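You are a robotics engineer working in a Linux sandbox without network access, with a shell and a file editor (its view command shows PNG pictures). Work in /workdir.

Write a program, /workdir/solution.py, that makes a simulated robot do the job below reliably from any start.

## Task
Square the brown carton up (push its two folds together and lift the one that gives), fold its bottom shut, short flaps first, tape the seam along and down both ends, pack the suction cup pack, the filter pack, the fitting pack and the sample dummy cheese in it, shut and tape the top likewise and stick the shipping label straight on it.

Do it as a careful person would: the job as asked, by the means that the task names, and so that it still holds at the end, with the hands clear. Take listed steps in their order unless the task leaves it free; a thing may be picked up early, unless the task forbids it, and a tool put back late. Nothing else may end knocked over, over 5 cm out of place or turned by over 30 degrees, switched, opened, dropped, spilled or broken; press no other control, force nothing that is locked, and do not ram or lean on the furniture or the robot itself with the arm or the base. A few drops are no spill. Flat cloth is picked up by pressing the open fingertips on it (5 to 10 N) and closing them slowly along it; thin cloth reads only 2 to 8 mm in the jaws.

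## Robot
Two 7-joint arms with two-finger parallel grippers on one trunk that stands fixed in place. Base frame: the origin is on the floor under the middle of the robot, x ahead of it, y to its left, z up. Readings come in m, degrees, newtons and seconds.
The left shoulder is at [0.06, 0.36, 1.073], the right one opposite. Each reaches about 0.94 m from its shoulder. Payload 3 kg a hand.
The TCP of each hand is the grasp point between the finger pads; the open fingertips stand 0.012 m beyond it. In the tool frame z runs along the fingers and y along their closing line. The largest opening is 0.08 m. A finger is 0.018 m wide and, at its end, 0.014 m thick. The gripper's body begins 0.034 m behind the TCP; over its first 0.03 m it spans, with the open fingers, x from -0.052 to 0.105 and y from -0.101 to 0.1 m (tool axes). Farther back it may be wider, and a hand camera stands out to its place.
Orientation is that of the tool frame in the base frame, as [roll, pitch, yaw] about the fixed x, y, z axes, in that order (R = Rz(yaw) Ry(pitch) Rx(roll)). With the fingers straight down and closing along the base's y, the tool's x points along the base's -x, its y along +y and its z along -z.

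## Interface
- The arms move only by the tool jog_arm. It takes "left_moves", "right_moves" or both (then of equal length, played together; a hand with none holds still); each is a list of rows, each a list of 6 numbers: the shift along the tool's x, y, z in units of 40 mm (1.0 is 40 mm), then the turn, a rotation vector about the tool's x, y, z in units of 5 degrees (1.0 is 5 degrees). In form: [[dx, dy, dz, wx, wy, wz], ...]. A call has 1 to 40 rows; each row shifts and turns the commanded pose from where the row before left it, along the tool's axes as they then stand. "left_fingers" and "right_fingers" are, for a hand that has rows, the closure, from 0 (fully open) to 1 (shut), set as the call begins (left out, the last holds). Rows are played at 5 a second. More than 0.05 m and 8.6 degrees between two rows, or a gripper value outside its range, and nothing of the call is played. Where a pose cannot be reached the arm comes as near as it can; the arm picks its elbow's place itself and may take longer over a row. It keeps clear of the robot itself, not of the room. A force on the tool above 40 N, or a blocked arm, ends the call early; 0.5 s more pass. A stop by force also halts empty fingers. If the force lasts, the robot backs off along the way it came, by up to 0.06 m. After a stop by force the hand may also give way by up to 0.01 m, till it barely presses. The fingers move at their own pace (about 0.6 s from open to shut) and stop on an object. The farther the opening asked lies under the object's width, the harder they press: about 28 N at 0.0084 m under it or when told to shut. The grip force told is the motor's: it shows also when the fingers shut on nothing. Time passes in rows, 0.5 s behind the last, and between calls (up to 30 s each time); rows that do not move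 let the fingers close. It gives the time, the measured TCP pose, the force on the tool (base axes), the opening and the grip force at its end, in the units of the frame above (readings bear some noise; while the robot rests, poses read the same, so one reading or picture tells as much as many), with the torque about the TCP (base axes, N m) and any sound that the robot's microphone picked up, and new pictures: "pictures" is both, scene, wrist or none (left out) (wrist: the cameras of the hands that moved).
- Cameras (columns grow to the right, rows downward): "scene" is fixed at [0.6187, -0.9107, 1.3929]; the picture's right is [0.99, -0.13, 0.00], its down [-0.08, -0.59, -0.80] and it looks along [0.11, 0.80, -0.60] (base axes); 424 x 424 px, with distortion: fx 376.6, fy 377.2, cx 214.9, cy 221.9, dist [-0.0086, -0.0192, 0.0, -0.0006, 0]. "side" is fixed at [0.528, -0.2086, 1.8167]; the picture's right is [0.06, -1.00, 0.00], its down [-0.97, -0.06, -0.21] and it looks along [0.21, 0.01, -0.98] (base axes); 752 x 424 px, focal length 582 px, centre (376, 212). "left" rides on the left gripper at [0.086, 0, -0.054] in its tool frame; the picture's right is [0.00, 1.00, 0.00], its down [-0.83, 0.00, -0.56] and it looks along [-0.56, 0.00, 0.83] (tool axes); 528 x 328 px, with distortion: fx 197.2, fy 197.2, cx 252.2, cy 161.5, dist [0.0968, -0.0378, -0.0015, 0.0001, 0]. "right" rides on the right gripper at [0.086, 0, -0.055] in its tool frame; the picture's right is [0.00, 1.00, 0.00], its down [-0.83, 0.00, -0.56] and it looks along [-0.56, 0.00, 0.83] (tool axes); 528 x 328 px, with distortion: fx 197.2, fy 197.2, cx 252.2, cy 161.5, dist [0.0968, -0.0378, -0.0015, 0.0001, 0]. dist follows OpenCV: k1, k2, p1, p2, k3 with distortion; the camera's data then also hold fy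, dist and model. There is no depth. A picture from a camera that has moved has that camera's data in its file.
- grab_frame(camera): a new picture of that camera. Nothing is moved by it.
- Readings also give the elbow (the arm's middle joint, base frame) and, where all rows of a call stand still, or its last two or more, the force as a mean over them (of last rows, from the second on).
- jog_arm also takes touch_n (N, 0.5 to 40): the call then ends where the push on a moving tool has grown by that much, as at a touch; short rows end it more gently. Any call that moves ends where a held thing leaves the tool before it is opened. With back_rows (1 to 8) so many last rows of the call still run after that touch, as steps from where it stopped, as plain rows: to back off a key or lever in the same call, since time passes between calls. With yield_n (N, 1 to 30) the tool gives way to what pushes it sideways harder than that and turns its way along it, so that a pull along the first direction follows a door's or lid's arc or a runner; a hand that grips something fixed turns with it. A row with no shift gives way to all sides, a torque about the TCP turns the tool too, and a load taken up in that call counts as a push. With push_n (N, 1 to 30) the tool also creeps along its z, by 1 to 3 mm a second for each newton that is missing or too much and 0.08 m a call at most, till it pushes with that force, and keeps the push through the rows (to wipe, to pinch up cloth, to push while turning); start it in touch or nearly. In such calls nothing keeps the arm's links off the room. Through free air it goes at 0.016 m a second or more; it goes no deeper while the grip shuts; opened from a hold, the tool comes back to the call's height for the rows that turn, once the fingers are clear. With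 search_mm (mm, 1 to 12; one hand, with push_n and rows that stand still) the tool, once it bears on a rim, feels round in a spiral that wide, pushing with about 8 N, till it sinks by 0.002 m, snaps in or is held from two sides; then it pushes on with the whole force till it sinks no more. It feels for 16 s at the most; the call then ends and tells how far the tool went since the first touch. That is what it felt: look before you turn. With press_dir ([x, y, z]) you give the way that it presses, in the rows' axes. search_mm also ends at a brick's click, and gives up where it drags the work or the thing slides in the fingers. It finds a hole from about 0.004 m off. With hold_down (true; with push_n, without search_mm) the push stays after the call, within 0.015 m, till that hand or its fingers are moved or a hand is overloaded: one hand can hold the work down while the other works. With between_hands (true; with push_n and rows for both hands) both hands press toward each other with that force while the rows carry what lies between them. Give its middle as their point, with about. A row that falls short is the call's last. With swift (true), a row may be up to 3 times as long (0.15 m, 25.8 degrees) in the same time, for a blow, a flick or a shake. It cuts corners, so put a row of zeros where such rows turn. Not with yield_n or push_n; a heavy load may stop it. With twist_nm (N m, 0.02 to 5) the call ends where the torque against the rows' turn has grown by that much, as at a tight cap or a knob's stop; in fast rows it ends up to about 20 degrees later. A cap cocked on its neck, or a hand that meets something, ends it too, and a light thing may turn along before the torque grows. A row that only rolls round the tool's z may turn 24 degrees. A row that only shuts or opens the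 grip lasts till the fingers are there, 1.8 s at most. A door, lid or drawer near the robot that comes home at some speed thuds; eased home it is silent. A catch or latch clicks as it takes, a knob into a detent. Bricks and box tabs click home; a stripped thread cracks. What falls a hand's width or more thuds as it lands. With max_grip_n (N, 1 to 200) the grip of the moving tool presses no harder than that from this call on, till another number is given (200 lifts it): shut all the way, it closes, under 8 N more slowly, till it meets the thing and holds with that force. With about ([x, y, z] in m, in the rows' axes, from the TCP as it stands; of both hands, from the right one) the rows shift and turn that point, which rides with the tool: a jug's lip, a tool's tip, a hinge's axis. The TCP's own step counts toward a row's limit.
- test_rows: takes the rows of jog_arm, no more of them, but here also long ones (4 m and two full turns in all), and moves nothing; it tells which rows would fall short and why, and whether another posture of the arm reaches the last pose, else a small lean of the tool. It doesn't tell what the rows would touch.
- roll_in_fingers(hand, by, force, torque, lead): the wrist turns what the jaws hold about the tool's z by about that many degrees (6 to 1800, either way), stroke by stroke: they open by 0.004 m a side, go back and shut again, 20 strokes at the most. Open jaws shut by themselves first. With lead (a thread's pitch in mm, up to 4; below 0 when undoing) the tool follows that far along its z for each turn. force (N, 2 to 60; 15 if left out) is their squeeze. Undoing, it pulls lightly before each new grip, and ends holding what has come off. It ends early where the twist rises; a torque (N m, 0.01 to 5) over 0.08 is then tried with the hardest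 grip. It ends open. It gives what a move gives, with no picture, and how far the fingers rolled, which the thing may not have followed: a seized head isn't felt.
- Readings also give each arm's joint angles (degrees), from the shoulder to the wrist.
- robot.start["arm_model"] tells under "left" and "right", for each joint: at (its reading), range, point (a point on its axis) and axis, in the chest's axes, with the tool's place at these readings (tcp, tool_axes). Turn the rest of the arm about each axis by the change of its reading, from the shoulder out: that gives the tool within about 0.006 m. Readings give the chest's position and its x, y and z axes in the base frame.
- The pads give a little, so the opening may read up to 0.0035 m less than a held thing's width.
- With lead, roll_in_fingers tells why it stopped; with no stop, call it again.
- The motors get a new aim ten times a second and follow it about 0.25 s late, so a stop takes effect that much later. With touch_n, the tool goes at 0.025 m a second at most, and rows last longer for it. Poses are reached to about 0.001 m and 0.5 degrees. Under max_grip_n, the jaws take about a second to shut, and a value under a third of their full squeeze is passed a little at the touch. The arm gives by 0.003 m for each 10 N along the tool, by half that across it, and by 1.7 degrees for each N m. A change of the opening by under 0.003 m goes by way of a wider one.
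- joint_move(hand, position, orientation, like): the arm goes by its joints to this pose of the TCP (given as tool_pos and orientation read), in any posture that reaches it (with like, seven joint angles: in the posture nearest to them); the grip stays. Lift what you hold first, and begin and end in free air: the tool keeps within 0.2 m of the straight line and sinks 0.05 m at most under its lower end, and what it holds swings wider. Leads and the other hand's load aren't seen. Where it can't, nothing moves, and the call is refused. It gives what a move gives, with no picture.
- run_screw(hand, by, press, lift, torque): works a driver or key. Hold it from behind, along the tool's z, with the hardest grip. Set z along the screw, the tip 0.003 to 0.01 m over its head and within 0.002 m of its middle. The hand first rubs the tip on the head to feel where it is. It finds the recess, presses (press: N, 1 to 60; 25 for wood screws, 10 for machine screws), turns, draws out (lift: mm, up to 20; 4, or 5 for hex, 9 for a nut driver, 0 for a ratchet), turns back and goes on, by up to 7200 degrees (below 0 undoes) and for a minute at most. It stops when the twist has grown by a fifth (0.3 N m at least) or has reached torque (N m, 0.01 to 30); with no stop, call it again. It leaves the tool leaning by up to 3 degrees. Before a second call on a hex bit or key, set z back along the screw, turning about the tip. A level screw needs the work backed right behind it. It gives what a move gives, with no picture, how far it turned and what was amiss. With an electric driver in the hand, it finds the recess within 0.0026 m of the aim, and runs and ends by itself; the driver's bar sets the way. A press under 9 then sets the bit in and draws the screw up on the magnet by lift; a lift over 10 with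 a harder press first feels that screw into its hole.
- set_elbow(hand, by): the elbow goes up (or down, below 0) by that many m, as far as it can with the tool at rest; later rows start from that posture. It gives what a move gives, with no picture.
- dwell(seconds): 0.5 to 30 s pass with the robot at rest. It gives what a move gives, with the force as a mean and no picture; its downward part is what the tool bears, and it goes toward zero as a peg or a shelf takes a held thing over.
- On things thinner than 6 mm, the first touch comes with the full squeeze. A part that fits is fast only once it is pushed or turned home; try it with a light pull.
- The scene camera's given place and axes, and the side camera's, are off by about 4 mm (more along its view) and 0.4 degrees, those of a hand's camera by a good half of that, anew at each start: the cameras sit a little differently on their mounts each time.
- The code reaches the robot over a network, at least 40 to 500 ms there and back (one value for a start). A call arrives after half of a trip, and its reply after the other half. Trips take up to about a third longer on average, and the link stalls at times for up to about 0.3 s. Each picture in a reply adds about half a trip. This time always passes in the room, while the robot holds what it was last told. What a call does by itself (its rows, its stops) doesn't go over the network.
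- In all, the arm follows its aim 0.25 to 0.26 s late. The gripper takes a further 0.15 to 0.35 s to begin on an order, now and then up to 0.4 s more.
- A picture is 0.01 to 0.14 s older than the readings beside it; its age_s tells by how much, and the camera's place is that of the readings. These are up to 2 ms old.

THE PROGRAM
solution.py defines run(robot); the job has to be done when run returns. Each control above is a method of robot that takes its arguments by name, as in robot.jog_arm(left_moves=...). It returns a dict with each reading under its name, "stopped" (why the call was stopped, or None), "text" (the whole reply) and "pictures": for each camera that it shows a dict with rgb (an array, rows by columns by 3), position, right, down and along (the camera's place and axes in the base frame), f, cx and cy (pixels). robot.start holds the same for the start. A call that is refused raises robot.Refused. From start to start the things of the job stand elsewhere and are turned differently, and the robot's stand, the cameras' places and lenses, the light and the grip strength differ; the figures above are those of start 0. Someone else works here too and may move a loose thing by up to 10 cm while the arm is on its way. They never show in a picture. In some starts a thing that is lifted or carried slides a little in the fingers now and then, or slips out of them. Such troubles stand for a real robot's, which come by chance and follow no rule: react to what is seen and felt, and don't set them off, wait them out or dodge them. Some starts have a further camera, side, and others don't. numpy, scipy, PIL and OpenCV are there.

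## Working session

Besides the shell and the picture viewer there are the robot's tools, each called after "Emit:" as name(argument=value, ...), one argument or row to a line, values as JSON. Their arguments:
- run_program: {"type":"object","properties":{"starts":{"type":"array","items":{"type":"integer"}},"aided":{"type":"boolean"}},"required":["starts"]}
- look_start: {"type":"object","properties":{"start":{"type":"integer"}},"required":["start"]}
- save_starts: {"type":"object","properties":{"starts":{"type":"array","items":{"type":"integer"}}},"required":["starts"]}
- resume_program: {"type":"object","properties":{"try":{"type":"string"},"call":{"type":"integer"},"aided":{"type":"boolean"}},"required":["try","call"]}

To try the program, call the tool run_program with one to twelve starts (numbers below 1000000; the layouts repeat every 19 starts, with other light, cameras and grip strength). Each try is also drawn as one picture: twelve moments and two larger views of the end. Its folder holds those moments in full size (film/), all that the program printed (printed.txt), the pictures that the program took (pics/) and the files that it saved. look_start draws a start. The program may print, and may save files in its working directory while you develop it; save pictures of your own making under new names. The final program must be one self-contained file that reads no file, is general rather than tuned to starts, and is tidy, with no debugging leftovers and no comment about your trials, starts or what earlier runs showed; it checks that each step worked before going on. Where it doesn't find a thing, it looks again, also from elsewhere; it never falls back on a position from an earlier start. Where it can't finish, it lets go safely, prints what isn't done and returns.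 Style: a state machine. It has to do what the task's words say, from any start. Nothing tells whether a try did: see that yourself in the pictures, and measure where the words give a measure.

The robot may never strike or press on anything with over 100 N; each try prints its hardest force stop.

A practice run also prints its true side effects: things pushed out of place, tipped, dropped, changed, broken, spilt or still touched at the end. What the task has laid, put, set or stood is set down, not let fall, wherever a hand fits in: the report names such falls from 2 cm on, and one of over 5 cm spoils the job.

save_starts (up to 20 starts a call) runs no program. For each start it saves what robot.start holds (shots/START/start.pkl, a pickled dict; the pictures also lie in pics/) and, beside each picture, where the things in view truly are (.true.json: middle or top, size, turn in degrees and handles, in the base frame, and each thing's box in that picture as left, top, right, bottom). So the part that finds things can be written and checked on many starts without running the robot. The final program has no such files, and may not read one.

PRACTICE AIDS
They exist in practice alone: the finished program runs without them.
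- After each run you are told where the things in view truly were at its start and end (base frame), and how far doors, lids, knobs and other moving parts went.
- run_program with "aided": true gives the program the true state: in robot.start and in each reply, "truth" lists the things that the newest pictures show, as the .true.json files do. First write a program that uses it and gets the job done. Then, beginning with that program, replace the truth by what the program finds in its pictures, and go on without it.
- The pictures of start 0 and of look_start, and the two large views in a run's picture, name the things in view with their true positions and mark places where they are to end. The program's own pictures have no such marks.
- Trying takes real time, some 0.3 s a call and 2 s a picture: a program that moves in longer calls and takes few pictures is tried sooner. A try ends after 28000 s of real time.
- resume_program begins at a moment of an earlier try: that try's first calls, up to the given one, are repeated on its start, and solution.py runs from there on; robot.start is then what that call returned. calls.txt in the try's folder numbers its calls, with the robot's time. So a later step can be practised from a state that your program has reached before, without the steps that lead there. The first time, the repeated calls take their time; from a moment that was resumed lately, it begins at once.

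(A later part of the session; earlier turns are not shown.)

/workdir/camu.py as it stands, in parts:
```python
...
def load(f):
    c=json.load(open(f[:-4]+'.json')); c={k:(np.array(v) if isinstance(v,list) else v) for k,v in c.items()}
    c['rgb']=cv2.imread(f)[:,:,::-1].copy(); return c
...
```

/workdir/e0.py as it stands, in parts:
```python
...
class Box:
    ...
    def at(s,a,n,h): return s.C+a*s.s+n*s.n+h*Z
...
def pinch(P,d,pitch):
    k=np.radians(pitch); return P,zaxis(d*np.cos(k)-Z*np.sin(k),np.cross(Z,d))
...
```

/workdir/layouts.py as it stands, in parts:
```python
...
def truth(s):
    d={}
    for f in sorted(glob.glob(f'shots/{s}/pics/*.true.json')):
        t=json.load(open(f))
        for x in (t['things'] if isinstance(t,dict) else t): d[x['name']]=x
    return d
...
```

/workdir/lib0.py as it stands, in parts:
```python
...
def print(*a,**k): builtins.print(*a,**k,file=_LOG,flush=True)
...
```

View /workdir/v/a.png

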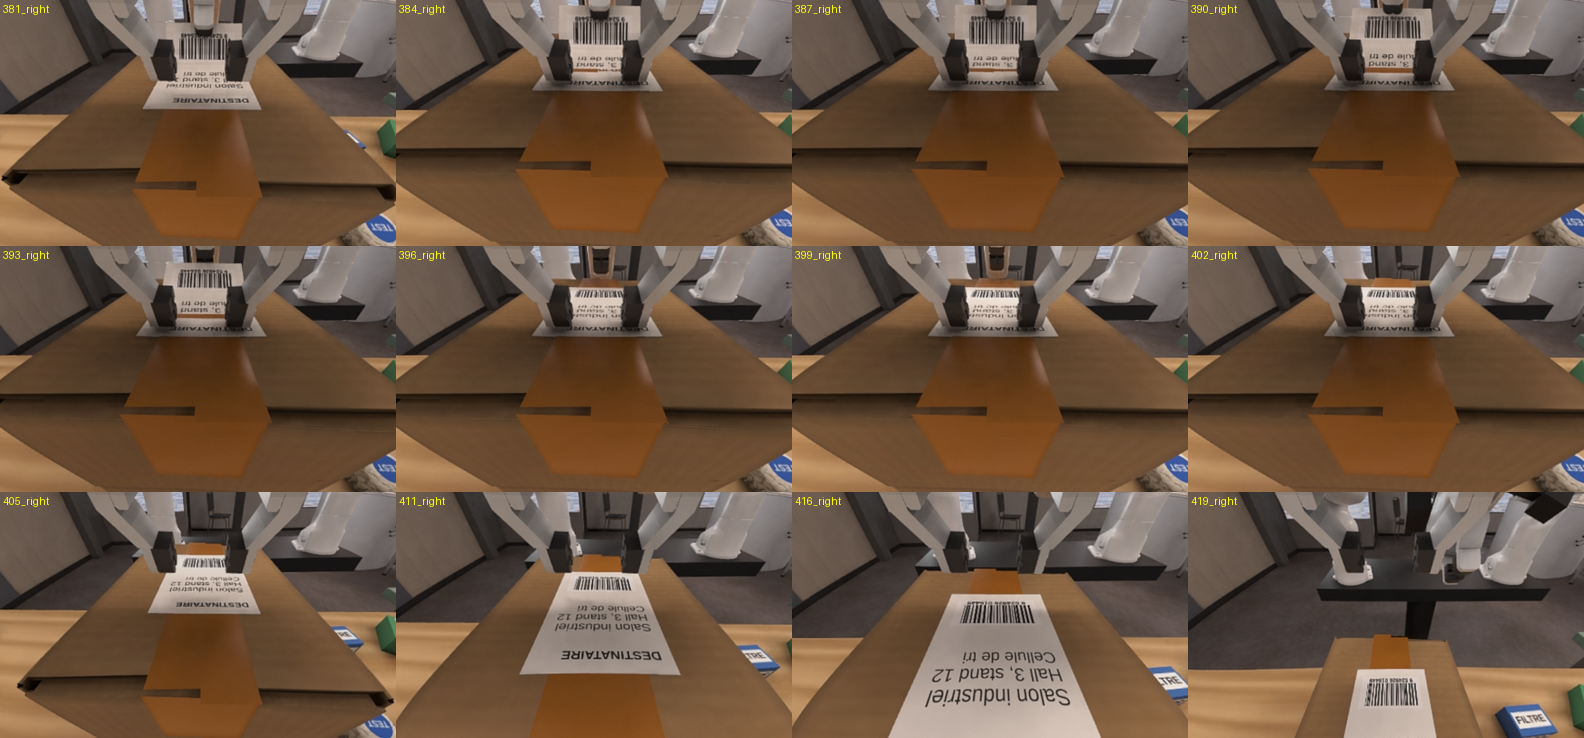

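```bash
cd /workdir
cat layouts.py; ls v pics | head -20
```

```text
import json,glob,numpy as np,cv2
from camu import *
def truth(s):
    d={}
    for f in sorted(glob.glob(f'shots/{s}/pics/*.true.json')):
        t=json.load(open(f))
        for x in (t['things'] if isinstance(t,dict) else t): d[x['name']]=x
    return d
if __name__=='__main__':
    res=.0033; T=[]
    for s in range(19):
        c=load(glob.glob(f'shots/{s}/pics/*side.png')[0])
        im=plane(c,[0,0,.75],[0,-1,0],[1,0,0],(-.4,.85),(.45,1.05),res)[:,:,::-1].copy()
        px=lambda p:(int((.4-p[1])/res),int((1.05-p[0])/res))
        for x in np.arange(.5,1.01,.1):
            for y in np.arange(-.8,.41,.1): cv2.circle(im,px((x,y)),1,(0,255,255) if abs(y)>.01 else (0,0,255),-1)
        cv2.ellipse(im,px((.06,.36)),(int(.8/res),)*2,0,-70,-10,(200,0,200),1)
        cv2.putText(im,str(s),(3,15),0,.6,(0,0,255),2); T.append(im)
    T.append(T[0]*0)
    cv2.imwrite('v/a.png',np.vstack([np.hstack(T[i:i+4]) for i in range(0,20,4)]))
pics:

v:
a.png
b.png
m0.png
m1.png
m2.png
```

```bash
cd /workdir; python layouts.py; python - <<'EOF'
from layouts import *
for s in range(19):
    T=truth(s); f=lambda k:('%.2f,%.2f,%d'%(*T[k]['centre'][:2],T[k]['yaw']) if k in T else '-')
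    print(s,*[f(k) for k in ('brown carton','suction cup pack','filter pack','fitting pack','sample dummy cheese','shipping label','blue tape gun','leaflet')],sep=' | ')
EOF
```

```text
0 | 0.67,-0.21,-76 | 0.61,0.10,-22 | 0.69,0.00,52 | 0.77,0.06,77 | 0.78,0.20,-177 | 0.87,0.02,-88 | - | -
1 | 0.70,-0.24,-85 | 0.58,-0.00,-155 | 0.67,0.21,-136 | 0.72,0.12,-179 | 0.69,-0.07,-44 | 0.90,0.05,-59 | - | -
2 | 0.67,-0.14,-91 | 0.63,0.20,148 | 0.65,0.06,95 | 0.74,0.19,160 | 0.78,0.02,-95 | 0.87,0.12,-90 | - | -
3 | 0.73,-0.32,-89 | 0.69,0.18,-13 | 0.69,-0.07,39 | 0.61,0.03,11 | 0.86,-0.16,12 | 0.87,0.07,-90 | - | -
4 | 0.77,-0.15,-90 | 0.80,0.13,-67 | 0.62,0.14,139 | 0.73,0.25,-126 | 0.74,0.01,-75 | 0.92,0.12,-90 | - | -
5 | 0.79,-0.29,-117 | 0.70,-0.10,110 | 0.84,-0.10,-46 | 0.71,0.10,67 | 0.66,0.01,-37 | 0.82,0.05,-64 | - | -
6 | 0.67,-0.26,-95 | 0.63,-0.07,103 | 0.66,0.06,-31 | 0.85,0.07,32 | 0.69,0.16,175 | 0.82,-0.05,-95 | - | -
7 | 0.70,-0.21,-58 | 0.60,0.21,96 | 0.66,-0.04,18 | 0.66,0.09,-16 | 0.77,0.03,11 | 0.89,0.16,-115 | - | -
8 | 0.67,-0.26,-52 | 0.64,0.19,-123 | 0.68,0.03,83 | 0.78,0.20,148 | 0.79,-0.10,168 | 0.85,0.05,-98 | - | -
9 | 0.69,-0.12,-72 | 0.61,0.22,-87 | 0.80,0.22,-42 | 0.73,0.11,-4 | 0.60,0.07,-93 | 0.91,0.15,-114 | 0.76,-0.48,17 | -
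10 | 0.69,-0.27,-76 | 0.81,0.02,-81 | 0.67,-0.08,155 | 0.73,0.20,-6 | 0.71,-0.00,12 | 0.92,-0.10,-50 | - | -
11 | 0.69,-0.23,-72 | 0.78,0.14,78 | 0.71,-0.04,80 | 0.86,-0.02,12 | 0.65,0.16,-41 | 0.89,0.09,-93 | - | -
12 | 0.64,-0.25,-76 | 0.67,0.19,158 | 0.66,-0.02,-115 | 0.67,0.10,-35 | 0.74,-0.06,159 | 0.87,-0.03,-95 | - | -
13 | 0.67,-0.15,-91 | 0.65,0.01,170 | 0.66,0.10,3 | 0.71,0.18,-33 | 0.82,0.08,52 | 0.90,0.20,-73 | - | -
14 | 0.77,-0.29,-80 | 0.61,0.10,118 | 0.67,-0.03,58 | 0.81,-0.08,-12 | 0.72,0.05,159 | 0.92,0.07,-99 | - | -
15 | 0.76,-0.23,-88 | 0.65,-0.06,93 | 0.61,0.17,-109 | 0.69,0.11,-179 | 0.83,0.18,-112 | 0.90,0.06,-105 | - | -
16 | - | 0.69,0.25,-66 | 0.81,-0.06,-48 | 0.69,-0.03,65 | 0.78,0.06,-62 | 0.87,0.13,-101 | - | -
17 | 0.68,-0.14,-52 | 0.68,0.11,-149 | 0.58,0.07,-57 | 0.73,0.28,126 | 0.79,0.07,-120 | 0.92,0.10,-82 | 0.81,-0.51,30 | -
18 | 0.71,-0.20,-90 | 0.60,0.12,-86 | 0.59,-0.04,154 | 0.69,0.08,-85 | 0.77,-0.04,162 | 0.87,0.07,-90 | - | -
```

View /workdir/v/a.png

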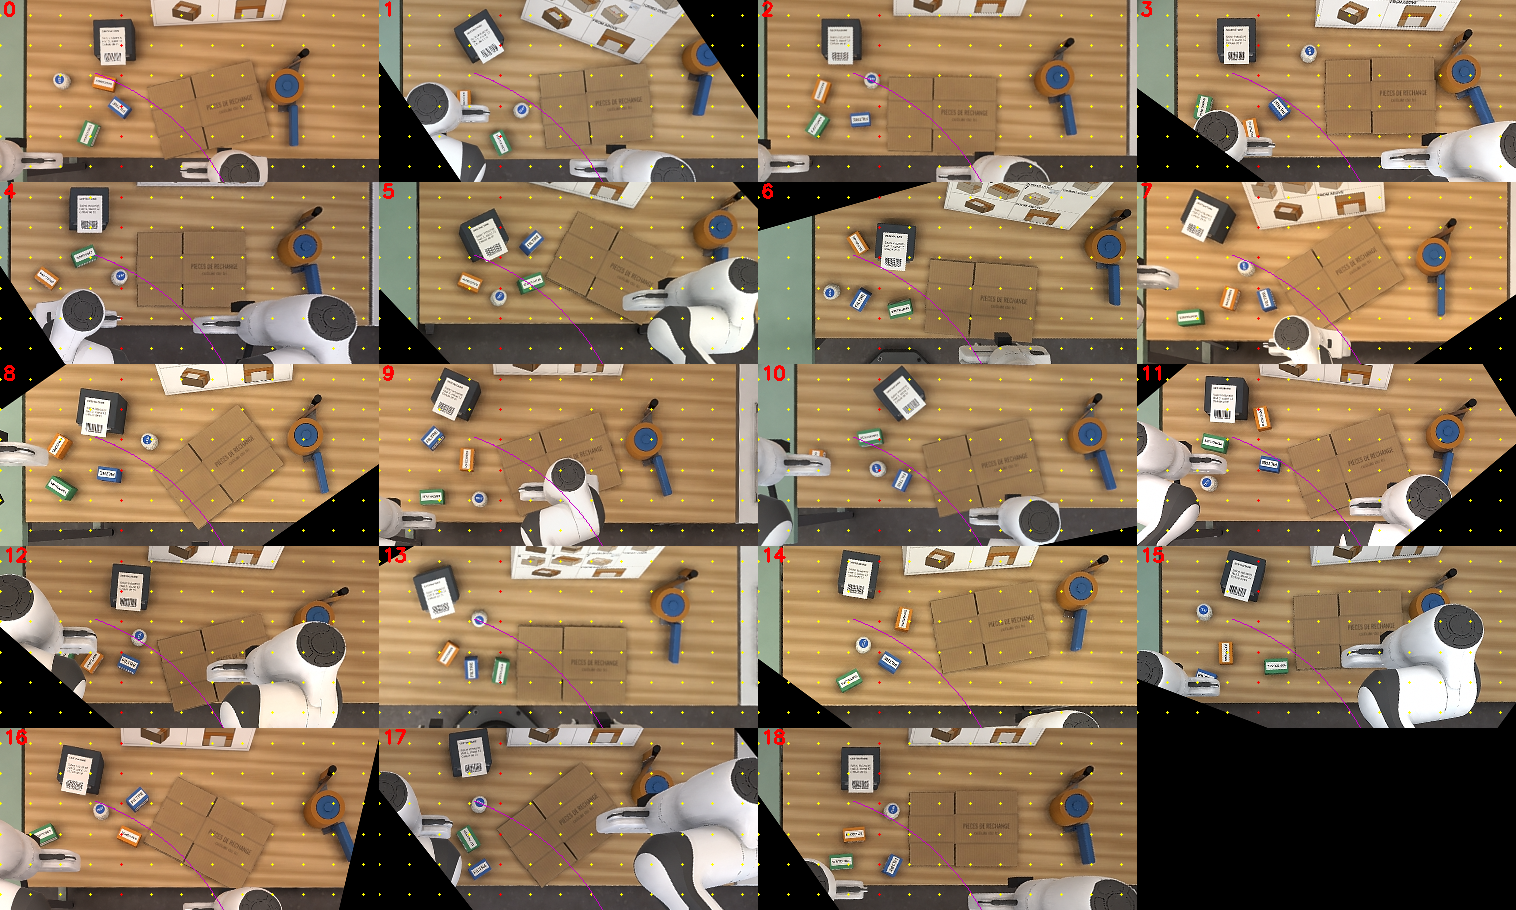

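```bash
cd /workdir; cat exp_square.py; for r in 009 010 011 016 017 018 019 020; do echo "--- $r"; sed -n '/^def run/,$p' runs/${r}_start2/solution.py; done | cut -c1-260
```

```text
def run(robot):
    g=Rig(robot)
    c=g.truth['brown carton']; u=rot(Z,c['yaw'])@X; v=np.cross(Z,u); c0=np.array(c['centre']); c0[2]=.74
    P=lambda a,b,z: c0+a*u+b*v+z*Z
    def RLf(l): t=np.radians(l); return zaxis(-Z*np.cos(t)+u*np.sin(t),-u)
    def RRf(l): t=np.radians(l); return zaxis(-Z*np.cos(t)-u*np.sin(t),-u)
    RL=RLf(0); RR=RRf(20)
    pl=P(-.105-.014,0,.015); pr=P(.255+.022,0,.017)
    g.move(left=[(pl+.12*Z,RL),(pl+.02*Z,RL),(pl,RL)],right=[(pr+.12*Z,RR),(pr+.02*Z,RR),(pr,RR)],lf=.4,rf=.4); g.show('at')
    pd=list(RR.T@-u)
    g.move(right=[(pr,RR)]*12,push_n=9,press_dir=pd); g.cmd['right']=g.meas('right'); brief(g,'touch')
    pl1,pr1=g.meas('left')[0],g.meas('right')[0]
    A0=pl1+.0095*u; A0[2]=.745; C0=A0+.36*u
    oL=RL.T@(pl1-A0); oR=RR.T@(pr1-C0); print(oL,oR)
    def pose(th,al,lL,lR,pre=0.,shift=0.):
        t,a=np.radians([th,al]); B=A0+(.21+shift)*u
        A=B+.21*(-u*np.cos(a)+Z*np.sin(a)); C=B+.15*(u*np.cos(t-a)+Z*np.sin(t-a))
        d=(C-A)/np.linalg.norm(C-A); A=A+d*pre; C=C-d*pre
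        return (A+RLf(lL)@oL,RLf(lL)),(C+RRf(lR)@oR,RRf(lR))
    for k,(th,al,lL,lR) in enumerate([(10,0,0,20),(20,0,0,16),(30,0,0,12),(40,2,3,10),(50,10,10,10),(60,18,16,12),(75,28,22,15),(90,35,28,18),(105,38,34,18),(118,40,40,18),(105,38,34,15),(97,35,30,12),(93,28,28,5),(92,20,28,0)]):
        l,r=pose(th,al,lL,lR,pre=.0015,shift=.0005*max(0,th-40) if k<10 else .039)
        g.move(left=l,right=r,step=.008,ang=3); brief(g,(th,al)); angles(g)
    l,r=g.cmd['left'],g.cmd['right']
    g.move(left=(l[0]-.02*u+.0*Z,l[1]),right=(r[0]+.01*u,r[1]),step=.004); angles(g)
    g.move(left=(l[0]-.04*u+.15*Z,l[1]),right=(r[0]+.04*u+.1*Z,r[1])); angles(g)
    robot.dwell(seconds=10); angles(g)
--- 009
def run(robot):
    g=Rig(robot); angles(g)
    c=g.truth['brown carton']; u=rot(Z,c['yaw'])@X; v=np.cross(Z,u)
    f=np.array(g.truth['brown carton back bottom flap']['centre'])
    p=f-.015*v-.03*u
    Rh=zaxis(v,-u)
    g.move(right=(np.array([.5,-.5,1.05]),DOWN),left=(np.array([.52,-.1,1.02]),zaxis(-Z,-u)),lf=.3)
    g.move(left=[(p-.07*v+.03*Z,Rh),(p-.05*v,Rh),(p,Rh)]); g.show('at')
    g.move(left=[(p,Rh)]*5,lf=1); brief(g,'grip')
    g.move(left=(p+.04*Z,Rh),step=.01); brief(g,'lift'); angles(g)
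    top=np.array([.68,-.2,.74+.244-.022+.04])
    g.move(left=[(np.array([.6,-.2,1.0]),rot(Y,45)@Rh),(top,rot(Y,90)@Rh)],step=.015,ang=4); g.show('up'); angles(g)
    g.move(left=(top-.05*Z,rot(Y,90)@Rh),step=.004,touch_n=2); brief(g,'down'); angles(g)
    p,R=g.cmd['left']
    g.move(left=[(p,R)]*5,lf=.5); 
    g.move(left=[(p+.06*Z,R),(np.array([.55,.1,1.1]),DOWN)]); angles(g,'side')
    for k,t in g.truth.items():
        if 'carton' in k: print(k[13:],t.get('centre'),t.get('pivot'),t.get('handles'),t.get('top'))
--- 010
def run(robot):
    g=Rig(robot); angles(g)
    c=g.truth['brown carton']; u=rot(Z,c['yaw'])@X; v=np.cross(Z,u)
    f=np.array(g.truth['brown carton back bottom flap']['centre'])
    p=f-.021*v-.07*u
    Rh=rot(Z,-22)@zaxis(v,-u)
    g.move(right=(np.array([.5,-.5,1.05]),DOWN),left=(np.array([.52,-.1,1.02]),zaxis(-Z,-u)),lf=.3)
    g.move(left=[(p-.07*v+.03*Z,Rh),(p-.05*v,Rh),(p,Rh)]); 
    g.move(left=[(p,Rh)]*5,lf=1); brief(g,'grip')
    g.move(left=(p+.04*Z,Rh),step=.01)
    top=np.array([.72,-.19,.74+.248-.017+.02]); R=rot(Y,90)@rot(Z,-90-c['yaw'])@Rh
    g.move(left=[(np.array([.62,-.19,.97]),rot(Y,45)@Rh),(top,R)],step=.015,ang=4); g.show('up'); angles(g)
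    g.move(left=(top-.019*Z,R),step=.004); brief(g,'down'); angles(g)
    f=np.array(g.truth['brown carton front bottom flap']['centre']); th0=g.truth['brown carton left wall']['now']
    q=f+[0,-.075,.021]; RR=rot(X,15)@zaxis(-Z,-Y)
    g.move(right=[(q+[0,-.1,.08],RR),(q+.05*Z,RR),(q,RR)],rf=.4); g.show('r')
    g.move(right=[(q,RR)]*5,rf=1); brief(g,'grip'); angles(g)
    pl=g.cmd['left'][0]+.006*Z; q=q+.006*Z
    def at(th,n=8):
        d=.153*np.array([np.sin(np.radians(th))-np.sin(np.radians(th0)),-np.cos(np.radians(th))+np.cos(np.radians(th0)),0])
        l=(pl+.3*d*[0,1,0],R); r=(q-d*[1,.7,0],RR)
        g.move(left=[l]*n,right=[r]*n,step=.01)
        t=np.array([np.cos(np.radians(th)),np.sin(np.radians(th)),0])
        print(th,'tau %.3f'%(.153*(g.F('right')-g.F('left'))@t/2),g.F('right'),end=''); angles(g)
    for th in (62,66,75,90,105,120,110,100,90,80,70,90,110,120): at(th)
    robot.dwell(seconds=30); at(120)
    for th in (110,100,90,80,70,90,110,130,150,135,120,105,90,80): at(th)
--- 011
def run(robot):
    g=Rig(robot); angles(g)
    c={'yaw':-91.}; u=rot(Z,c['yaw'])@X; v=np.cross(Z,u)
    f=np.array(g.truth['brown carton back bottom flap']['centre'])
    p=f-.021*v-.07*u
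    Rh=rot(Z,-22)@zaxis(v,-u)
    g.move(right=(np.array([.5,-.5,1.05]),DOWN),left=(np.array([.52,-.1,1.02]),zaxis(-Z,-u)),lf=.3)
    g.move(left=[(p-.07*v+.03*Z,Rh),(p-.05*v,Rh),(p,Rh)]); 
    g.move(left=[(p,Rh)]*5,lf=1); brief(g,'grip')
    g.move(left=(p+.04*Z,Rh),step=.01)
    top=np.array([.72,-.19,.74+.248-.017+.02]); R=rot(Y,90)@rot(Z,-90-c['yaw'])@Rh
    g.move(left=[(np.array([.62,-.19,.97]),rot(Y,45)@Rh),(top,R)],step=.015,ang=4); g.show('up'); angles(g)
    g.move(left=(top-.019*Z,R),step=.004); brief(g,'down'); angles(g)
    f=np.array(g.truth['brown carton front bottom flap']['centre']); th0=g.truth['brown carton left wall']['now']
    q=f+[0,-.075,.021]; RR=rot(X,15)@zaxis(-Z,-Y)
    g.move(right=[(q+[0,-.1,.08],RR),(q+.05*Z,RR),(q,RR)],rf=.4); g.show('r')
    g.move(right=[(q,RR)]*5,rf=1); brief(g,'grip'); angles(g)
    pl=g.cmd['left'][0]+.006*Z; q=q+.006*Z
    def at(th,n=8):
        d=.153*np.array([np.sin(np.radians(th))-np.sin(np.radians(th0)),-np.cos(np.radians(th))+np.cos(np.radians(th0)),0])
        l=(pl+.3*d*[0,1,0],R); r=(q-d*[1,.7,0],RR)
        g.move(left=[l]*n,right=[r]*n,step=.01)
        t=np.array([np.cos(np.radians(th)),np.sin(np.radians(th)),0])
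        print(th,'tau %.3f'%(.153*(g.F('right')-g.F('left'))@t/2),g.F('right'),end=''); angles(g)
    for th in (62,66,75,90,105,120,110,100,90,80,70,90,110,120): at(th)
    robot.dwell(seconds=30); at(120)
    for th in (110,100,90,80,70,90,110,130,150,135,120,105,90,80): at(th)
--- 016
def run(robot):
    g=Rig(robot); angles(g)
    l,r=g.cmd['left'],g.cmd['right']
    d=np.array([.015,.09,0])
    r=(r[0]+[.002,-.028,0]+d,r[1]); l=(l[0]+d,l[1])
    g.move(left=l,right=r,step=.01)
    l=(l[0]-.013*Z,l[1]); r=(r[0]-.008*Z,r[1])
    g.move(left=l,right=r,step=.005); angles(g)
    g.move(left=[l]*4,right=[r]*4,lf=.5,rf=.5)
    g.move(left=(l[0]+.06*Z,l[1]),right=(r[0]+.06*Z,r[1])); angles(g)
    C,yaw=box(g); print(C,yaw); C[2]=.908
    def pose(sg,d,h,tau):
        s=sg*Y; t=np.radians(tau); z=-s*np.cos(t)-Z*np.sin(t)
        return C+(.103-d)*s+h*Z-.012*z,zaxis(z,Z)
    def both(L,**k): g.move(left=[pose(1,*x) for x in L],right=[pose(-1,*x) for x in L],**k)
    g.move(left=(pose(1,-.06,.16,80)[0],pose(1,-.06,.16,80)[1]),right=pose(-1,-.06,.16,80),lf=1,rf=1); g.show()
    both([(-.04,.05,20),(-.01,.05,20)]); g.show(); angles(g)
    for x in [(.005,.05,20),(.02,.04,20),(.03,.025,20),(.033,.012,20),(.03,.0,25),(.027,-.005,32),(.02,-.005,40)]:
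        both([x]*4,step=.005); print(x,g.F('left'),g.F('right'),end=''); angles(g)
    both([(.0,.03,30),(-.04,.06,30)],step=.01); angles(g)
--- 017
def run(robot):
    g=Rig(robot); angles(g)
    C,yaw=box(g); print(C,yaw); C[2]=.908
    def pose(sg,d,h,tau):
        s=sg*Y; t=np.radians(tau); z=-s*np.cos(t)-Z*np.sin(t)
        return C+(.103-d)*s+h*Z-.012*z,zaxis(z,-Z)
    def both(L,**k): g.move(left=[pose(1,*x) for x in L],right=[pose(-1,*x) for x in L],**k)
    g.move(left=(pose(1,-.06,.16,80)[0],pose(1,-.06,.16,80)[1]),right=pose(-1,-.06,.16,80),lf=1,rf=1); g.show()
    both([(-.04,.05,20),(-.01,.05,20)]); g.show(); angles(g)
    for x in [(.005,.05,20),(.02,.04,20),(.03,.025,20),(.033,.012,20),(.03,.0,25),(.027,-.005,32),(.02,-.005,40)]:
        both([x]*4,step=.005); print(x,g.F('left'),g.F('right'),end=''); angles(g)
    both([(.0,.03,30),(-.04,.06,30)],step=.01); angles(g)
--- 018
def run(robot):
    g=Rig(robot); C,yaw=box(g); print(C,yaw); C[2]=.912
    R=zaxis(-Z,-Y); p=C+.077*X+.062*Z
    g.move(left=(np.array([.6,.1,1.05]),zaxis(-Z,Y)),right=[(g.cmd['right'][0]+.08*Z,g.cmd['right'][1]),(p+.06*Z,R),(p,R)],rf=.5)
    g.move(right=[(p,R)]*4,rf=1); rb(g,'pinch')
    W=np.array([.69,-.17,.912]); path=[]
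    for f in np.linspace(0,1,10):
        Q=rot(Z,(-180-yaw)*f); path.append((C+(W-C)*f+Q@(p-C),Q@R))
    g.move(right=path,step=.015,ang=5); angles(g)
    p,R=path[-1]; g.move(right=[(p,R)]*4,rf=.5); g.move(right=(p+.05*Z,R)); angles(g)
    C,yaw=box(g); print(C,yaw); C[2]=.912
    def pose(sg,d,h,tau):
        s=sg*Y; t=np.radians(tau); z=-s*np.cos(t)-Z*np.sin(t)
        return C+(.076-d)*s+h*Z-.012*z,zaxis(z,-Z)
    def both(L,**k): g.move(left=[pose(1,*x) for x in L],right=[pose(-1,*x) for x in L],**k)
    both([(-.05,.12,45),(-.03,.055,30),(-.008,.055,30)],lf=1,rf=1); g.show()
    for b in (5,10,15,20,25,30,40):
        t=np.radians(b); x=(.055*np.sin(t)-.005*np.cos(t),.055*np.cos(t)+.005*np.sin(t),30)
        both([x]*4,step=.005); print(b,g.F('left'),g.F('right'),end=''); angles(g)
--- 019
def run(robot):
    g=Rig(robot); C,yaw=box(g); B=Box(C,yaw-180,.912)
    L=[flap(B,1,0,b,t,-1) for b,t in((10,70),(-15,70),(-40,70),(-65,75),(-90,80),(-112,85))]
    R=[flap(B,-1,0,b,t,-1) for b,t in((10,70),(-15,70),(-40,70),(-65,75),(-90,80),(-112,85))]
    g.move(left=[up(L[0],.06),L[0]],right=[up(R[0],.06),R[0]],lf=1,rf=1); fb(g,'in')
    g.move(left=L,right=R,step=.01); fb(g,'spread')
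    g.move(left=up(L[-1],.07),right=up(R[-1],.07)); fb(g,'free')
    C,yaw=box(g); B=Box(C,yaw-180,.912)
    H=aim(B.at(0,-.045,-.008),B.n,90)
    g.move(left=[off(flap(B,1,-.03,-80,35),.03*B.n+.05*Z)],right=[up(H,.08)],rf=0)
    g.move(right=[H]*3,step=.01); fb(g,'hold')
    g.move(left=[off(flap(B,1,-.03,-80,35),.03*B.n)]+[flap(B,1,-.03,b,35) for b in (-80,-60,-40,-20,0)],step=.012); fb(g,'l0')
    g.move(left=[flap(B,1,-.03,b,35,r=.053) for b in (20,40,60)],step=.012); fb(g,'l60')
    g.move(left=[flap(B,1,-.03,b,38,r=.05) for b in (75,90)],step=.008); fb(g,'l90')
    g.move(right=[up(H,.07),off(flap(B,-1,.04,-80,35),-.03*B.n+.06*Z),off(flap(B,-1,.04,-80,35),-.03*B.n)],rf=0); fb(g,'r')
    g.move(right=[flap(B,-1,.04,b,35) for b in (-80,-60,-40,-20,0)],step=.012,rf=1); fb(g,'r0')
    g.move(right=[flap(B,-1,.04,b,38,r=.05) for b in (20,40,60,75,90)],step=.01); fb(g,'r90')
--- 020
def run(robot):
    g=Rig(robot); C,yaw=box(g); B=Box(C,yaw%360-180,.912); print(B.C,B.s)
    S=aim(B.at(-.082,0,.006),B.s,60)
    g.move(left=[flap(B,1,-.03,b,38,r=.05) for b in (70,45,20)]+[up(flap(B,1,-.03,20,38,r=.05),.06),off(S,.085*Z-.01*B.s),up(S,.01)],lf=.3,step=.015); fb(g,'str')
    g.move(left=[g.cmd['left']]*12,push_n=16,press_dir=list(S[1].T@-Z),hold_down=True); fb(g,'hold'); print(g.meas('left')[0])
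    g.move(right=[off(g.cmd['right'],.05*Z-.03*B.n),(np.array([.66,-.6,1.0]),DOWN)],rf=.2); g.grab('right')
    G=g.truth['blue tape gun']; H=np.array(G['handles'][0]); a=rot(Z,G['yaw'])@X
    p,R=hand(H,a,Z,20)
    g.move(right=[(p+.08*Z,R),(p,R)]); g.move(right=[(p,R)]*5,rf=1); rb(g,'grip')
    g.move(right=[(p+.03*Z,R),(p+.12*Z,R)],step=.01)
    t=-B.s; P=B.at(.109+.012,0,-.05)
    g.move(right=[(p+.3*Z,R),gun(P+.09*Z-.02*t,t,12),gun(P-.02*t,t,12)],step=.02,ang=5); g.show('wall'); g.grab('scene'); print(g.truth['blue tape gun'])
    g.move(right=gun(P+.015*t,t,12),touch_n=3,step=.003); rb(g,'touch'); fb(g,'')
```

```bash
cd /workdir; grep -h tau runs/011_start2/log.txt | sed 's/\[[^]]*\]//g' | cut -c1-90; echo; grep -h truth runs/016_start2/log.txt | head -3; grep -h truth runs/008_start2/log.txt | tail -8; python - <<'EOF'
from layouts import *
import pickle
print([truth(s)['shipping label']['centre'][2] for s in range(19)])
print([truth(s).get('brown carton',{}).get('size') for s in range(19)][:6],[truth(s)['suction cup pack']['size'] for s in range(19)][:4])
for s in range(19):
    o=pickle.load(open(f'shots/{s}/start.pkl','rb')); print(s,o['left_tool_pos'],o['right_tool_pos'],o['left_orientation'][2],o['chest position'],np.round(o['pictures']['scene']['position'],2),list(o['pictures']))
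print([k for k in o])
EOF
```

```text
62 tau 0.111     truth  -90.0 87 bb=-2 bt=0 bw=118 fb=3 ft=1 lb=0 lw=62 rb=0 rt=0 rw=62
66 tau 0.009     truth  -90.0 87 bb=-2 bt=0 bw=115 fb=2 ft=1 lb=0 lw=65 rb=0 rt=0 rw=65
75 tau 0.014     truth  -90.0 86 bb=-4 bt=0 bw=105 fb=4 ft=1 lb=0 lw=75 rb=0 rt=0 rw=75
90 tau 0.122     truth  -90.0 86 bb=-4 bt=0 bw=90 fb=3 ft=1 lb=0 lw=90 rb=0 rt=0 rw=90
105 tau 0.086     truth  -90.0 87 bb=-4 bt=0 bw=75 fb=3 lb=0 lt=-1 lw=105 rb=0 rt=0 rw=105
120 tau 0.194     truth  -90.0 87 bb=-3 bt=0 bw=60 fb=2 lb=0 lt=-1 lw=120 rb=0 rt=0 rw=120
110 tau 0.063     truth  -90.0 87 bb=-4 bt=0 bw=70 fb=3 lb=0 lt=-1 lw=110 rb=0 rt=0 rw=110
100 tau 0.127     truth  -90.0 86 bb=-4 bt=0 bw=80 fb=3 lb=0 lt=-1 lw=100 rb=0 rt=0 rw=100
90 tau 0.145     truth  -90.0 87 bb=-4 bt=0 bw=90 fb=3 ft=1 lb=0 lw=90 rb=0 rt=0 rw=90
80 tau 0.004     truth  -90.0 87 bb=-4 bt=0 bw=100 fb=3 ft=1 lb=0 lw=80 rb=0 rt=0 rw=80
70 tau 0.058     truth  -90.0 86 bb=-4 bt=0 bw=109 fb=4 ft=1 lb=0 lw=71 rb=0 rt=0 rw=71
90 tau 0.084     truth  -90.0 87 bb=-3 bt=0 bw=89 fb=3 ft=1 lb=0 lw=91 rb=0 rt=0 rw=91
110 tau 0.293     truth  -90.0 87 bb=-3 bt=0 bw=69 fb=3 lb=0 lt=-1 lw=111 rb=0 rt=0 rw=111
120 tau 0.190     truth  -90.0 87 bb=-3 bt=0 bw=58 fb=2 lb=0 lt=-1 lw=122 rb=0 rt=0 rw=122
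120 tau 0.106     truth  -90.0 88 bb=-3 bt=0 bw=58 fb=2 lb=0 lt=-1 lw=122 rb=0 rt=0 rw=122
110 tau 0.164     truth  -90.0 88 bb=-3 bt=0 bw=69 fb=2 lb=0 lt=-1 lw=111 rb=0 rt=0 rw=111
100 tau 0.113     truth  -90.0 88 bb=-3 bt=0 bw=79 fb=2 lb=0 lt=-1 lw=101 rb=0 rt=0 rw=101
90 tau 0.038     truth  -90.0 87 bb=-3 bt=0 bw=89 fb=2 ft=1 lb=0 lw=91 rb=0 rt=0 rw=91
80 tau -0.038     truth  -90.0 87 bb=-3 bt=0 bw=100 fb=2 ft=1 lb=0 lw=80 rb=0 rt=0 rw=80
70 tau -0.056     truth  -90.0 86 bb=-3 bt=0 bw=109 fb=3 ft=1 lb=0 lw=71 rb=0 rt=0 rw=71
90 tau -0.031     truth  -90.0 88 bb=-2 bt=0 bw=89 fb=2 ft=1 lb=0 lw=91 rb=0 rt=0 rw=91
110 tau 0.109     truth  -90.0 88 bb=-2 bt=0 bw=69 fb=1 lb=0 lt=-1 lw=111 rb=0 rt=0 rw=111
130 tau 0.182     truth  -90.0 89 bb=-2 bt=0 bw=49 fb=1 lb=0 lt=-1 lw=131 rb=-2 rt=0 rw=13
150 tau 1.202     truth  -82.0 89 bb=-3 bt=0 bw=45 fb=0 lb=-2 lt=-1 lw=135 rb=-4 rt=0 rw=1
135 tau 0.260     truth  -90.0 89 bb=-1 bt=0 bw=45 fb=0 lb=-2 lt=-1 lw=135 rb=-3 rt=0 rw=1
120 tau 0.068     truth  -90.0 89 bb=-1 bt=0 bw=59 fb=1 lb=-2 lt=-1 lw=121 rb=-2 rt=0 rw=1
105 tau 0.045     truth  -90.0 88 bb=-2 bt=0 bw=75 fb=1 lb=-2 lt=-1 lw=105 rb=-2 rt=0 rw=1
90 tau -0.008     truth  -90.0 88 bb=-3 bt=0 bw=90 fb=2 ft=1 lb=-2 lw=90 rb=-2 rt=0 rw=90
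80 tau 0.018     truth  -90.0 87 bb=-3 bt=0 bw=100 fb=2 ft=1 lb=-2 lw=80 rb=-2 rt=0 rw=80

    truth [0.566, -0.214, 0.876] -90.0 87 bb=-3 bt=0 bw=100 fb=3 lb=-2 lw=80 rb=-2 rt=0 rw=80
    truth [0.579, -0.152, 0.869] -89.0 89 bb=0 bt=0 bw=90 fb=2 lb=-2 lw=90 rb=-1 rt=0 rw=90
    truth [0.579, -0.151, 0.864] -89.0 90 bb=0 bw=91 fb=1 ft=1 lb=-1 lw=89 rb=-1 rt=0 rw=89
    truth [0.665, -0.194, 0.812] -91.0 38 bb=0 bt=0 bw=58 lb=0 lt=0 lw=122 rb=0 rt=0 rw=122
    truth [0.665, -0.19, 0.807] -91.0 38 bb=0 bt=0 bw=70 lb=0 lt=0 lw=110 rb=0 rt=0 rw=110
    truth [0.665, -0.187, 0.802] -91.0 35 bb=0 bt=0 bw=77 lb=0 lt=0 lw=103 rb=0 rt=0 rw=103
    truth [0.665, -0.18, 0.791] -91.0 28 bb=0 bt=0 bw=81 lb=0 lt=0 lw=99 rb=0 rt=0 rw=99
    truth [0.666, -0.174, 0.777] -91.0 20 bb=0 bt=0 bw=83 lb=0 lt=0 lw=97 rb=0 rt=0 rw=97
    truth [0.665, -0.166, 0.742] -91.0 0 bb=0 bt=0 bw=118 lb=0 lt=0 lw=62 rb=0 rt=0 rw=62
    truth [0.665, -0.166, 0.742] -91.0 0 bb=0 bt=0 bw=118 lb=0 lt=0 lw=62 rb=0 rt=0 rw=62
    truth [0.665, -0.166, 0.742] -91.0 0 bb=0 bt=0 bw=118 lb=0 lt=0 lw=62 rb=0 rt=0 rw=62
[0.815, 0.815, 0.815, 0.815, 0.815, 0.815, 0.815, 0.815, 0.815, 0.815, 0.815, 0.815, 0.815, 0.815, 0.815, 0.815, 0.815, 0.815, 0.815]
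[[0.21, 0.096, 0.004], [0.21, 0.096, 0.004], [0.21, 0.096, 0.004], [0.21, 0.096, 0.004], [0.21, 0.096, 0.004], [0.21, 0.096, 0.004]] [[0.075, 0.046, 0.036], [0.075, 0.046, 0.036], [0.075, 0.046, 0.036], [0.075, 0.046, 0.036]]
0 [0.5217, 0.184, 0.9994] [0.5015, -0.3004, 0.9834] -180.0 [0.0, 0.0, 1.0731] [ 0.62 -0.91  1.39] ['scene', 'right', 'left', 'side']
1 [0.6551, 0.1372, 0.9828] [0.5314, -0.2543, 0.9974] 180.0 [0.0, -0.0002, 1.073] [ 0.97 -0.68  1.54] ['scene', 'right', 'left', 'side']
2 [0.5156, 0.2423, 1.054] [0.4892, -0.2427, 1.0573] 180.0 [0.0001, -0.0002, 1.0727] [ 0.47 -0.92  1.84] ['scene', 'right', 'left', 'side']
3 [0.5248, 0.0707, 0.9902] [0.491, -0.3583, 1.0642] 180.0 [0.0001, 0.0, 1.0732] [ 0.57 -0.88  1.48] ['scene', 'right', 'left', 'side']
4 [0.5787, 0.1785, 0.9771] [0.5637, -0.1935, 1.0199] -180.0 [-0.0001, 0.0001, 1.0729] [ 0.58 -0.77  1.47] ['scene', 'right', 'left', 'side']
5 [0.4151, 0.5838, 1.0564] [0.5775, -0.3375, 1.0208] 180.0 [0.0001, 0.0001, 1.073] [0.39 0.8  1.64] ['scene', 'right', 'left', 'side']
6 [0.5101, 0.1459, 1.0484] [0.5922, -0.33, 0.9954] -180.0 [-0.0002, 0.0, 1.0731] [0.43 0.3  1.67] ['scene', 'right', 'left', 'side']
7 [0.6221, 0.187, 1.053] [0.464, -0.2289, 1.0098] -180.0 [-0.0, 0.0, 1.0731] [ 0.57 -0.71  1.57] ['scene', 'right', 'left', 'side']
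8 [0.6645, 0.107, 1.0682] [0.4325, -0.319, 1.0462] -180.0 [0.0001, -0.0001, 1.0729] [ 0.26 -1.37  2.  ] ['scene', 'right', 'left', 'side']
9 [0.4961, 0.2338, 1.0674] [0.5759, -0.1704, 0.9989] 180.0 [-0.0001, 0.0, 1.0729] [0.54 0.57 1.52] ['scene', 'right', 'left', 'side']
10 [0.6711, 0.12, 1.0813] [0.5642, -0.3825, 0.9892] -180.0 [-0.0001, -0.0001, 1.0729] [ 0.51 -1.11  1.7 ] ['scene', 'right', 'left', 'side']
11 [0.6557, 0.121, 0.9842] [0.5529, -0.3741, 1.0382] 180.0 [0.0, -0.0001, 1.0731] [ 0.5  -0.9   1.42] ['scene', 'right', 'left', 'side']
12 [0.6212, 0.1491, 1.0763] [0.5641, -0.291, 1.0513] 180.0 [-0.0001, -0.0, 1.0731] [-0.07 -1.24  1.89] ['scene', 'right', 'left', 'side']
13 [0.5789, 0.1814, 0.9996] [0.6249, -0.2174, 1.0609] -180.0 [0.0001, 0.0, 1.073] [ 0.26 -0.9   1.77] ['scene', 'right', 'left', 'side']
14 [0.4143, 0.5858, 1.0032] [0.4215, -0.332, 1.0039] 180.0 [0.0, 0.0001, 1.073] [ 0.52 -0.83  1.59] ['scene', 'right', 'left', 'side']
15 [0.5429, 0.1977, 1.0137] [0.6014, -0.2755, 1.0516] 180.0 [0.0002, -0.0001, 1.0729] [ 0.63 -0.94  1.4 ] ['scene', 'right', 'left', 'side']
16 [0.5519, 0.149, 1.0655] [0.4518, -0.2782, 0.9764] 180.0 [0.0001, -0.0, 1.073] [ 0.53 -0.67  1.57] ['scene', 'right', 'left', 'side']
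17 [0.6338, 0.2719, 1.0466] [0.6403, -0.2352, 1.0771] 179.9 [0.0002, 0.0001, 1.0729] [ 0.32 -0.52  1.6 ] ['scene', 'right', 'left', 'side']
18 [0.5048, 0.1853, 1.0674] [0.4795, -0.2459, 1.0494] 179.9 [-0.0002, 0.0001, 1.0731] [ 0.6  -0.71  1.6 ] ['scene', 'right', 'left', 'side']
['stopped', 'text', 'time', 'left_tool_pos', 'left_orientation', 'left_contact_force', 'left_ft_torque', 'left_grip_width', 'left_grasp_force', 'left_joint angles', 'left_elbow', 'right_tool_pos', 'right_orientation', 'right_contact_force', 'right_ft_torque', 'right_grip_width', 'right_grasp_force', 'right_joint angles', 'right_elbow', 'chest position', 'chest axes', 'pictures', 'arm_model']
```

```bash
cd /workdir; for r in 024 027 029 033; do ls -l --time-style=+%T runs/${r}_start2/{solution.py,log.txt,film.png} | awk '{printf "%s ",$6}'; echo; done; ls -ld --time-style=+%T runs/02[3-9]* runs/03* | awk '{printf "%s ",$6}'; python - <<'EOF'
import pickle
o=pickle.load(open('shots/0/start.pkl','rb')); print({k:(v if k!='rgb' else v.shape) for k,v in o['pictures']['left'].items()}); print(o['arm_model']['left'])
EOF
sed -n '/^def run/,$p' runs/007_start2/solution.py | head -5 >/dev/null; cat runs/008_start2/log.txt | cut -c1-170 | head -40
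```

```text
00:00:00 19:40:42 19:36:29 
00:00:00 19:51:14 19:48:51 
00:00:00 19:58:34 19:56:49 
00:00:00 20:12:49 20:09:58 
19:35:25 19:41:22 19:43:17 19:47:58 19:52:00 19:55:19 19:58:54 20:02:48 20:06:02 20:09:07 20:13:12 {'position': array([0.4354, 0.1847, 1.0538]), 'right': array([ 8.0e-04,  1.0e+00, -1.5e-03]), 'down': array([8.271e-01, 1.000e-04, 5.621e-01]), 'along': array([ 0.5621, -0.0017, -0.8271]), 'f': 197.2, 'cx': 252.2, 'cy': 161.5, 'fy': 197.2, 'dist': array([ 0.0968, -0.0378, -0.0015,  0.0001,  0.    ]), 'model': 'radial', 'age_s': 0.056, 'rgb': (328, 528, 3)}
{'at': [14.96, -3.91, 5.84, 134.53, 0.52, 49.37, 20.43], 'range': [[-164.0, 164.0], [-99.0, 99.0], [-164.0, 164.0], [6.0, 174.0], [-164.0, 164.0], [-33.0, 179.0], [-209.0, 119.0]], 'point': [[0.06, 0.36, 0.0], [0.06, 0.36, 0.0], [0.0392, 0.3656, 0.3153], [0.1161, 0.3363, 0.3209], [0.4392, 0.215, 0.1334], [0.4392, 0.215, 0.1334], [0.5217, 0.1843, 0.0264]], 'axis': [[0.0, 0.0, -1.0], [0.2582, 0.9661, 0.0], [0.0658, -0.0176, -0.9977], [0.355, 0.9348, 0.0069], [-0.711, 0.2652, 0.6513], [0.3495, 0.937, 0.0], [0.0001, -0.0001, 1.0]], 'slides': [False, False, False, False, False, False, False], 'tcp': [0.5217, 0.1843, -0.0736], 'tool_axes': [[-1.0, 0.0004, 0.0001], [0.0004, 1.0, 0.0001], [-0.0001, 0.0001, -1.0]]}
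[at] t=4.3 stop=None
    l [0.6673, -0.0153, 0.7548] [180.0, -0.1, 89.0] F [0.0, -0.2, -0.2] T [-0.01, -0.01, 0.01] w 0.048 0.0 q [20.3, 55.9, 14.1, 82.3, -17.0, 44.0, -50.2]
    r [0.6598, -0.412, 0.7579] [-179.9, -19.9, 88.9] F [-0.8, 0.7, -0.1] T [-0.02, 0.04, 0.0] w 0.048 0.1 q [-7.5, 40.5, -0.4, 109.3, 33.9, 37.8, 54.9]
[touch] t=7.5 l:[0.6682, -0.0113, 0.7544] F[-0.4, 8.1, 0.8] w0.0484 r:[0.6604, -0.3918, 0.7582] F[-0.8, -9.0, -0.2] w0.048
[ 0.0095  0.     -0.0094] [-0.0059 -0.0012 -0.0162]
[(10, 0)] t=9.1 l:[0.669, -0.009, 0.7544] F[-0.5, 6.2, 0.4] w0.0484 r:[0.6599, -0.388, 0.7845] F[0.6, -7.5, -0.4] w0.0481
    truth [0.667, -0.122, 0.749] -91.0 4 bb=0 bt=0 bw=178 fb=0 ft=0 lb=0 lt=0 lw=2
[(20, 0)] t=11.0 l:[0.6692, -0.007, 0.7544] F[-1.3, 10.0, 2.6] w0.0484 r:[0.6606, -0.3825, 0.8114] F[0.3, -10.9, 1.5] w0.0481
    truth [0.667, -0.12, 0.757] -91.0 8 bb=0 bt=0 bw=178 fb=0 ft=0 lb=0 lt=0 lw=2
[(30, 0)] t=13.0 l:[0.6687, -0.0098, 0.754] F[-0.1, 5.2, -0.1] w0.0484 r:[0.6601, -0.3669, 0.8353] F[-0.2, -4.5, 1.6] w0.0481
    truth [0.666, -0.125, 0.742] -91.0 0 bb=0 bt=0 bw=148 fb=0 ft=0 lb=0 lt=0 lw=32 rb=0
[(40, 2)] t=14.7 l:[0.6695, -0.0098, 0.7604] F[-0.5, 4.0, -2.1] w0.0484 r:[0.6611, -0.3538, 0.8528] F[1.3, -5.5, 1.3] w0.0482
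    truth [0.667, -0.126, 0.745] -91.0 2 bb=0 bt=0 bw=137 fb=0 ft=0 lb=0 lt=0 lw=43 rb=0
[(50, 10)] t=16.8 l:[0.6687, -0.018, 0.7896] F[-0.7, 4.6, -0.4] w0.0484 r:[0.6603, -0.3556, 0.8571] F[-0.1, -4.0, 1.4] w0.0482
    truth [0.666, -0.133, 0.76] -91.0 10 bb=0 bt=0 bw=126 fb=0 ft=0 lb=0 lt=0 lw=54 rb=0
[(60, 18)] t=18.7 l:[0.6686, -0.0292, 0.8172] F[-1.4, 3.5, 0.7] w0.0484 r:[0.6607, -0.3575, 0.86] F[0.4, -3.4, 0.8] w0.0479
    truth [0.666, -0.141, 0.775] -91.0 18 bb=0 bt=0 bw=116 fb=0 ft=0 lb=0 lt=0 lw=64 rb=0
[(75, 28)] t=20.9 l:[0.6675, -0.0512, 0.8491] F[0.3, 2.2, -0.8] w0.0481 r:[0.6605, -0.3556, 0.869] F[-0.7, -3.0, 0.6] w0.0479
    truth [0.666, -0.156, 0.791] -91.0 28 bb=0 bt=0 bw=100 fb=0 ft=0 lb=0 lt=0 lw=80 rb=0
[(90, 35)] t=22.9 l:[0.6685, -0.0726, 0.8702] F[-1.1, 2.5, 0.6] w0.0481 r:[0.6606, -0.3461, 0.8809] F[0.5, -2.2, 0.7] w0.0479
    truth [0.666, -0.171, 0.802] -92.0 35 bb=0 bt=0 bw=85 fb=0 ft=0 lb=0 lt=0 lw=95 rb=0
[(105, 38)] t=24.8 l:[0.6681, -0.0859, 0.8776] F[0.1, 1.8, -0.3] w0.0481 r:[0.661, -0.3269, 0.8957] F[-0.3, -1.8, -0.5] w0.0483
    truth [0.666, -0.183, 0.808] -91.0 38 bb=0 bt=0 bw=70 lb=0 lt=0 lw=110 rb=0 rt=0 rw=110
[(118, 40)] t=26.6 l:[0.6669, -0.0976, 0.8815] F[-0.1, 0.4, -0.8] w0.0481 r:[0.6611, -0.3067, 0.9065] F[2.2, -0.9, 0.6] w0.048
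    truth [0.665, -0.194, 0.812] -91.0 38 bb=0 bt=0 bw=58 lb=0 lt=0 lw=122 rb=0 rt=0 rw=122
[(105, 38)] t=28.6 l:[0.6664, -0.0931, 0.877] F[0.6, 0.5, 0.0] w0.0481 r:[0.6607, -0.3336, 0.8973] F[-0.2, -0.9, -0.5] w0.048
    truth [0.665, -0.19, 0.807] -91.0 38 bb=0 bt=0 bw=70 lb=0 lt=0 lw=110 rb=0 rt=0 rw=110
[(97, 35)] t=30.1 l:[0.6667, -0.0871, 0.8696] F[-0.6, 0.8, -1.1] w0.0481 r:[0.6609, -0.3439, 0.8927] F[0.4, -1.5, -0.6] w0.048
    truth [0.665, -0.187, 0.802] -91.0 35 bb=0 bt=0 bw=77 lb=0 lt=0 lw=103 rb=0 rt=0 rw=103
[(93, 28)] t=32.1 l:[0.6674, -0.0733, 0.8479] F[-0.3, 0.8, -0.6] w0.0481 r:[0.661, -0.3348, 0.8965] F[1.1, -0.4, -0.5] w0.048
    truth [0.665, -0.18, 0.791] -91.0 28 bb=0 bt=0 bw=81 lb=0 lt=0 lw=99 rb=0 rt=0 rw=99
[(92, 20)] t=34.0 l:[0.6678, -0.0612, 0.821] F[-0.4, -0.7, -1.1] w0.0481 r:[0.6612, -0.3177, 0.9048] F[-0.2, -0.4, -0.2] w0.048
    truth [0.666, -0.174, 0.777] -91.0 20 bb=0 bt=0 bw=83 lb=0 lt=0 lw=97 rb=0 rt=0 rw=97
    truth [0.665, -0.166, 0.742] -91.0 0 bb=0 bt=0 bw=118 lb=0 lt=0 lw=62 rb=0 rt=0 rw=62
    truth [0.665, -0.166, 0.742] -91.0 0 bb=0 bt=0 bw=118 lb=0 lt=0 lw=62 rb=0 rt=0 rw=62
    truth [0.665, -0.166, 0.742] -91.0 0 bb=0 bt=0 bw=118 lb=0 lt=0 lw=62 rb=0 rt=0 rw=62
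```

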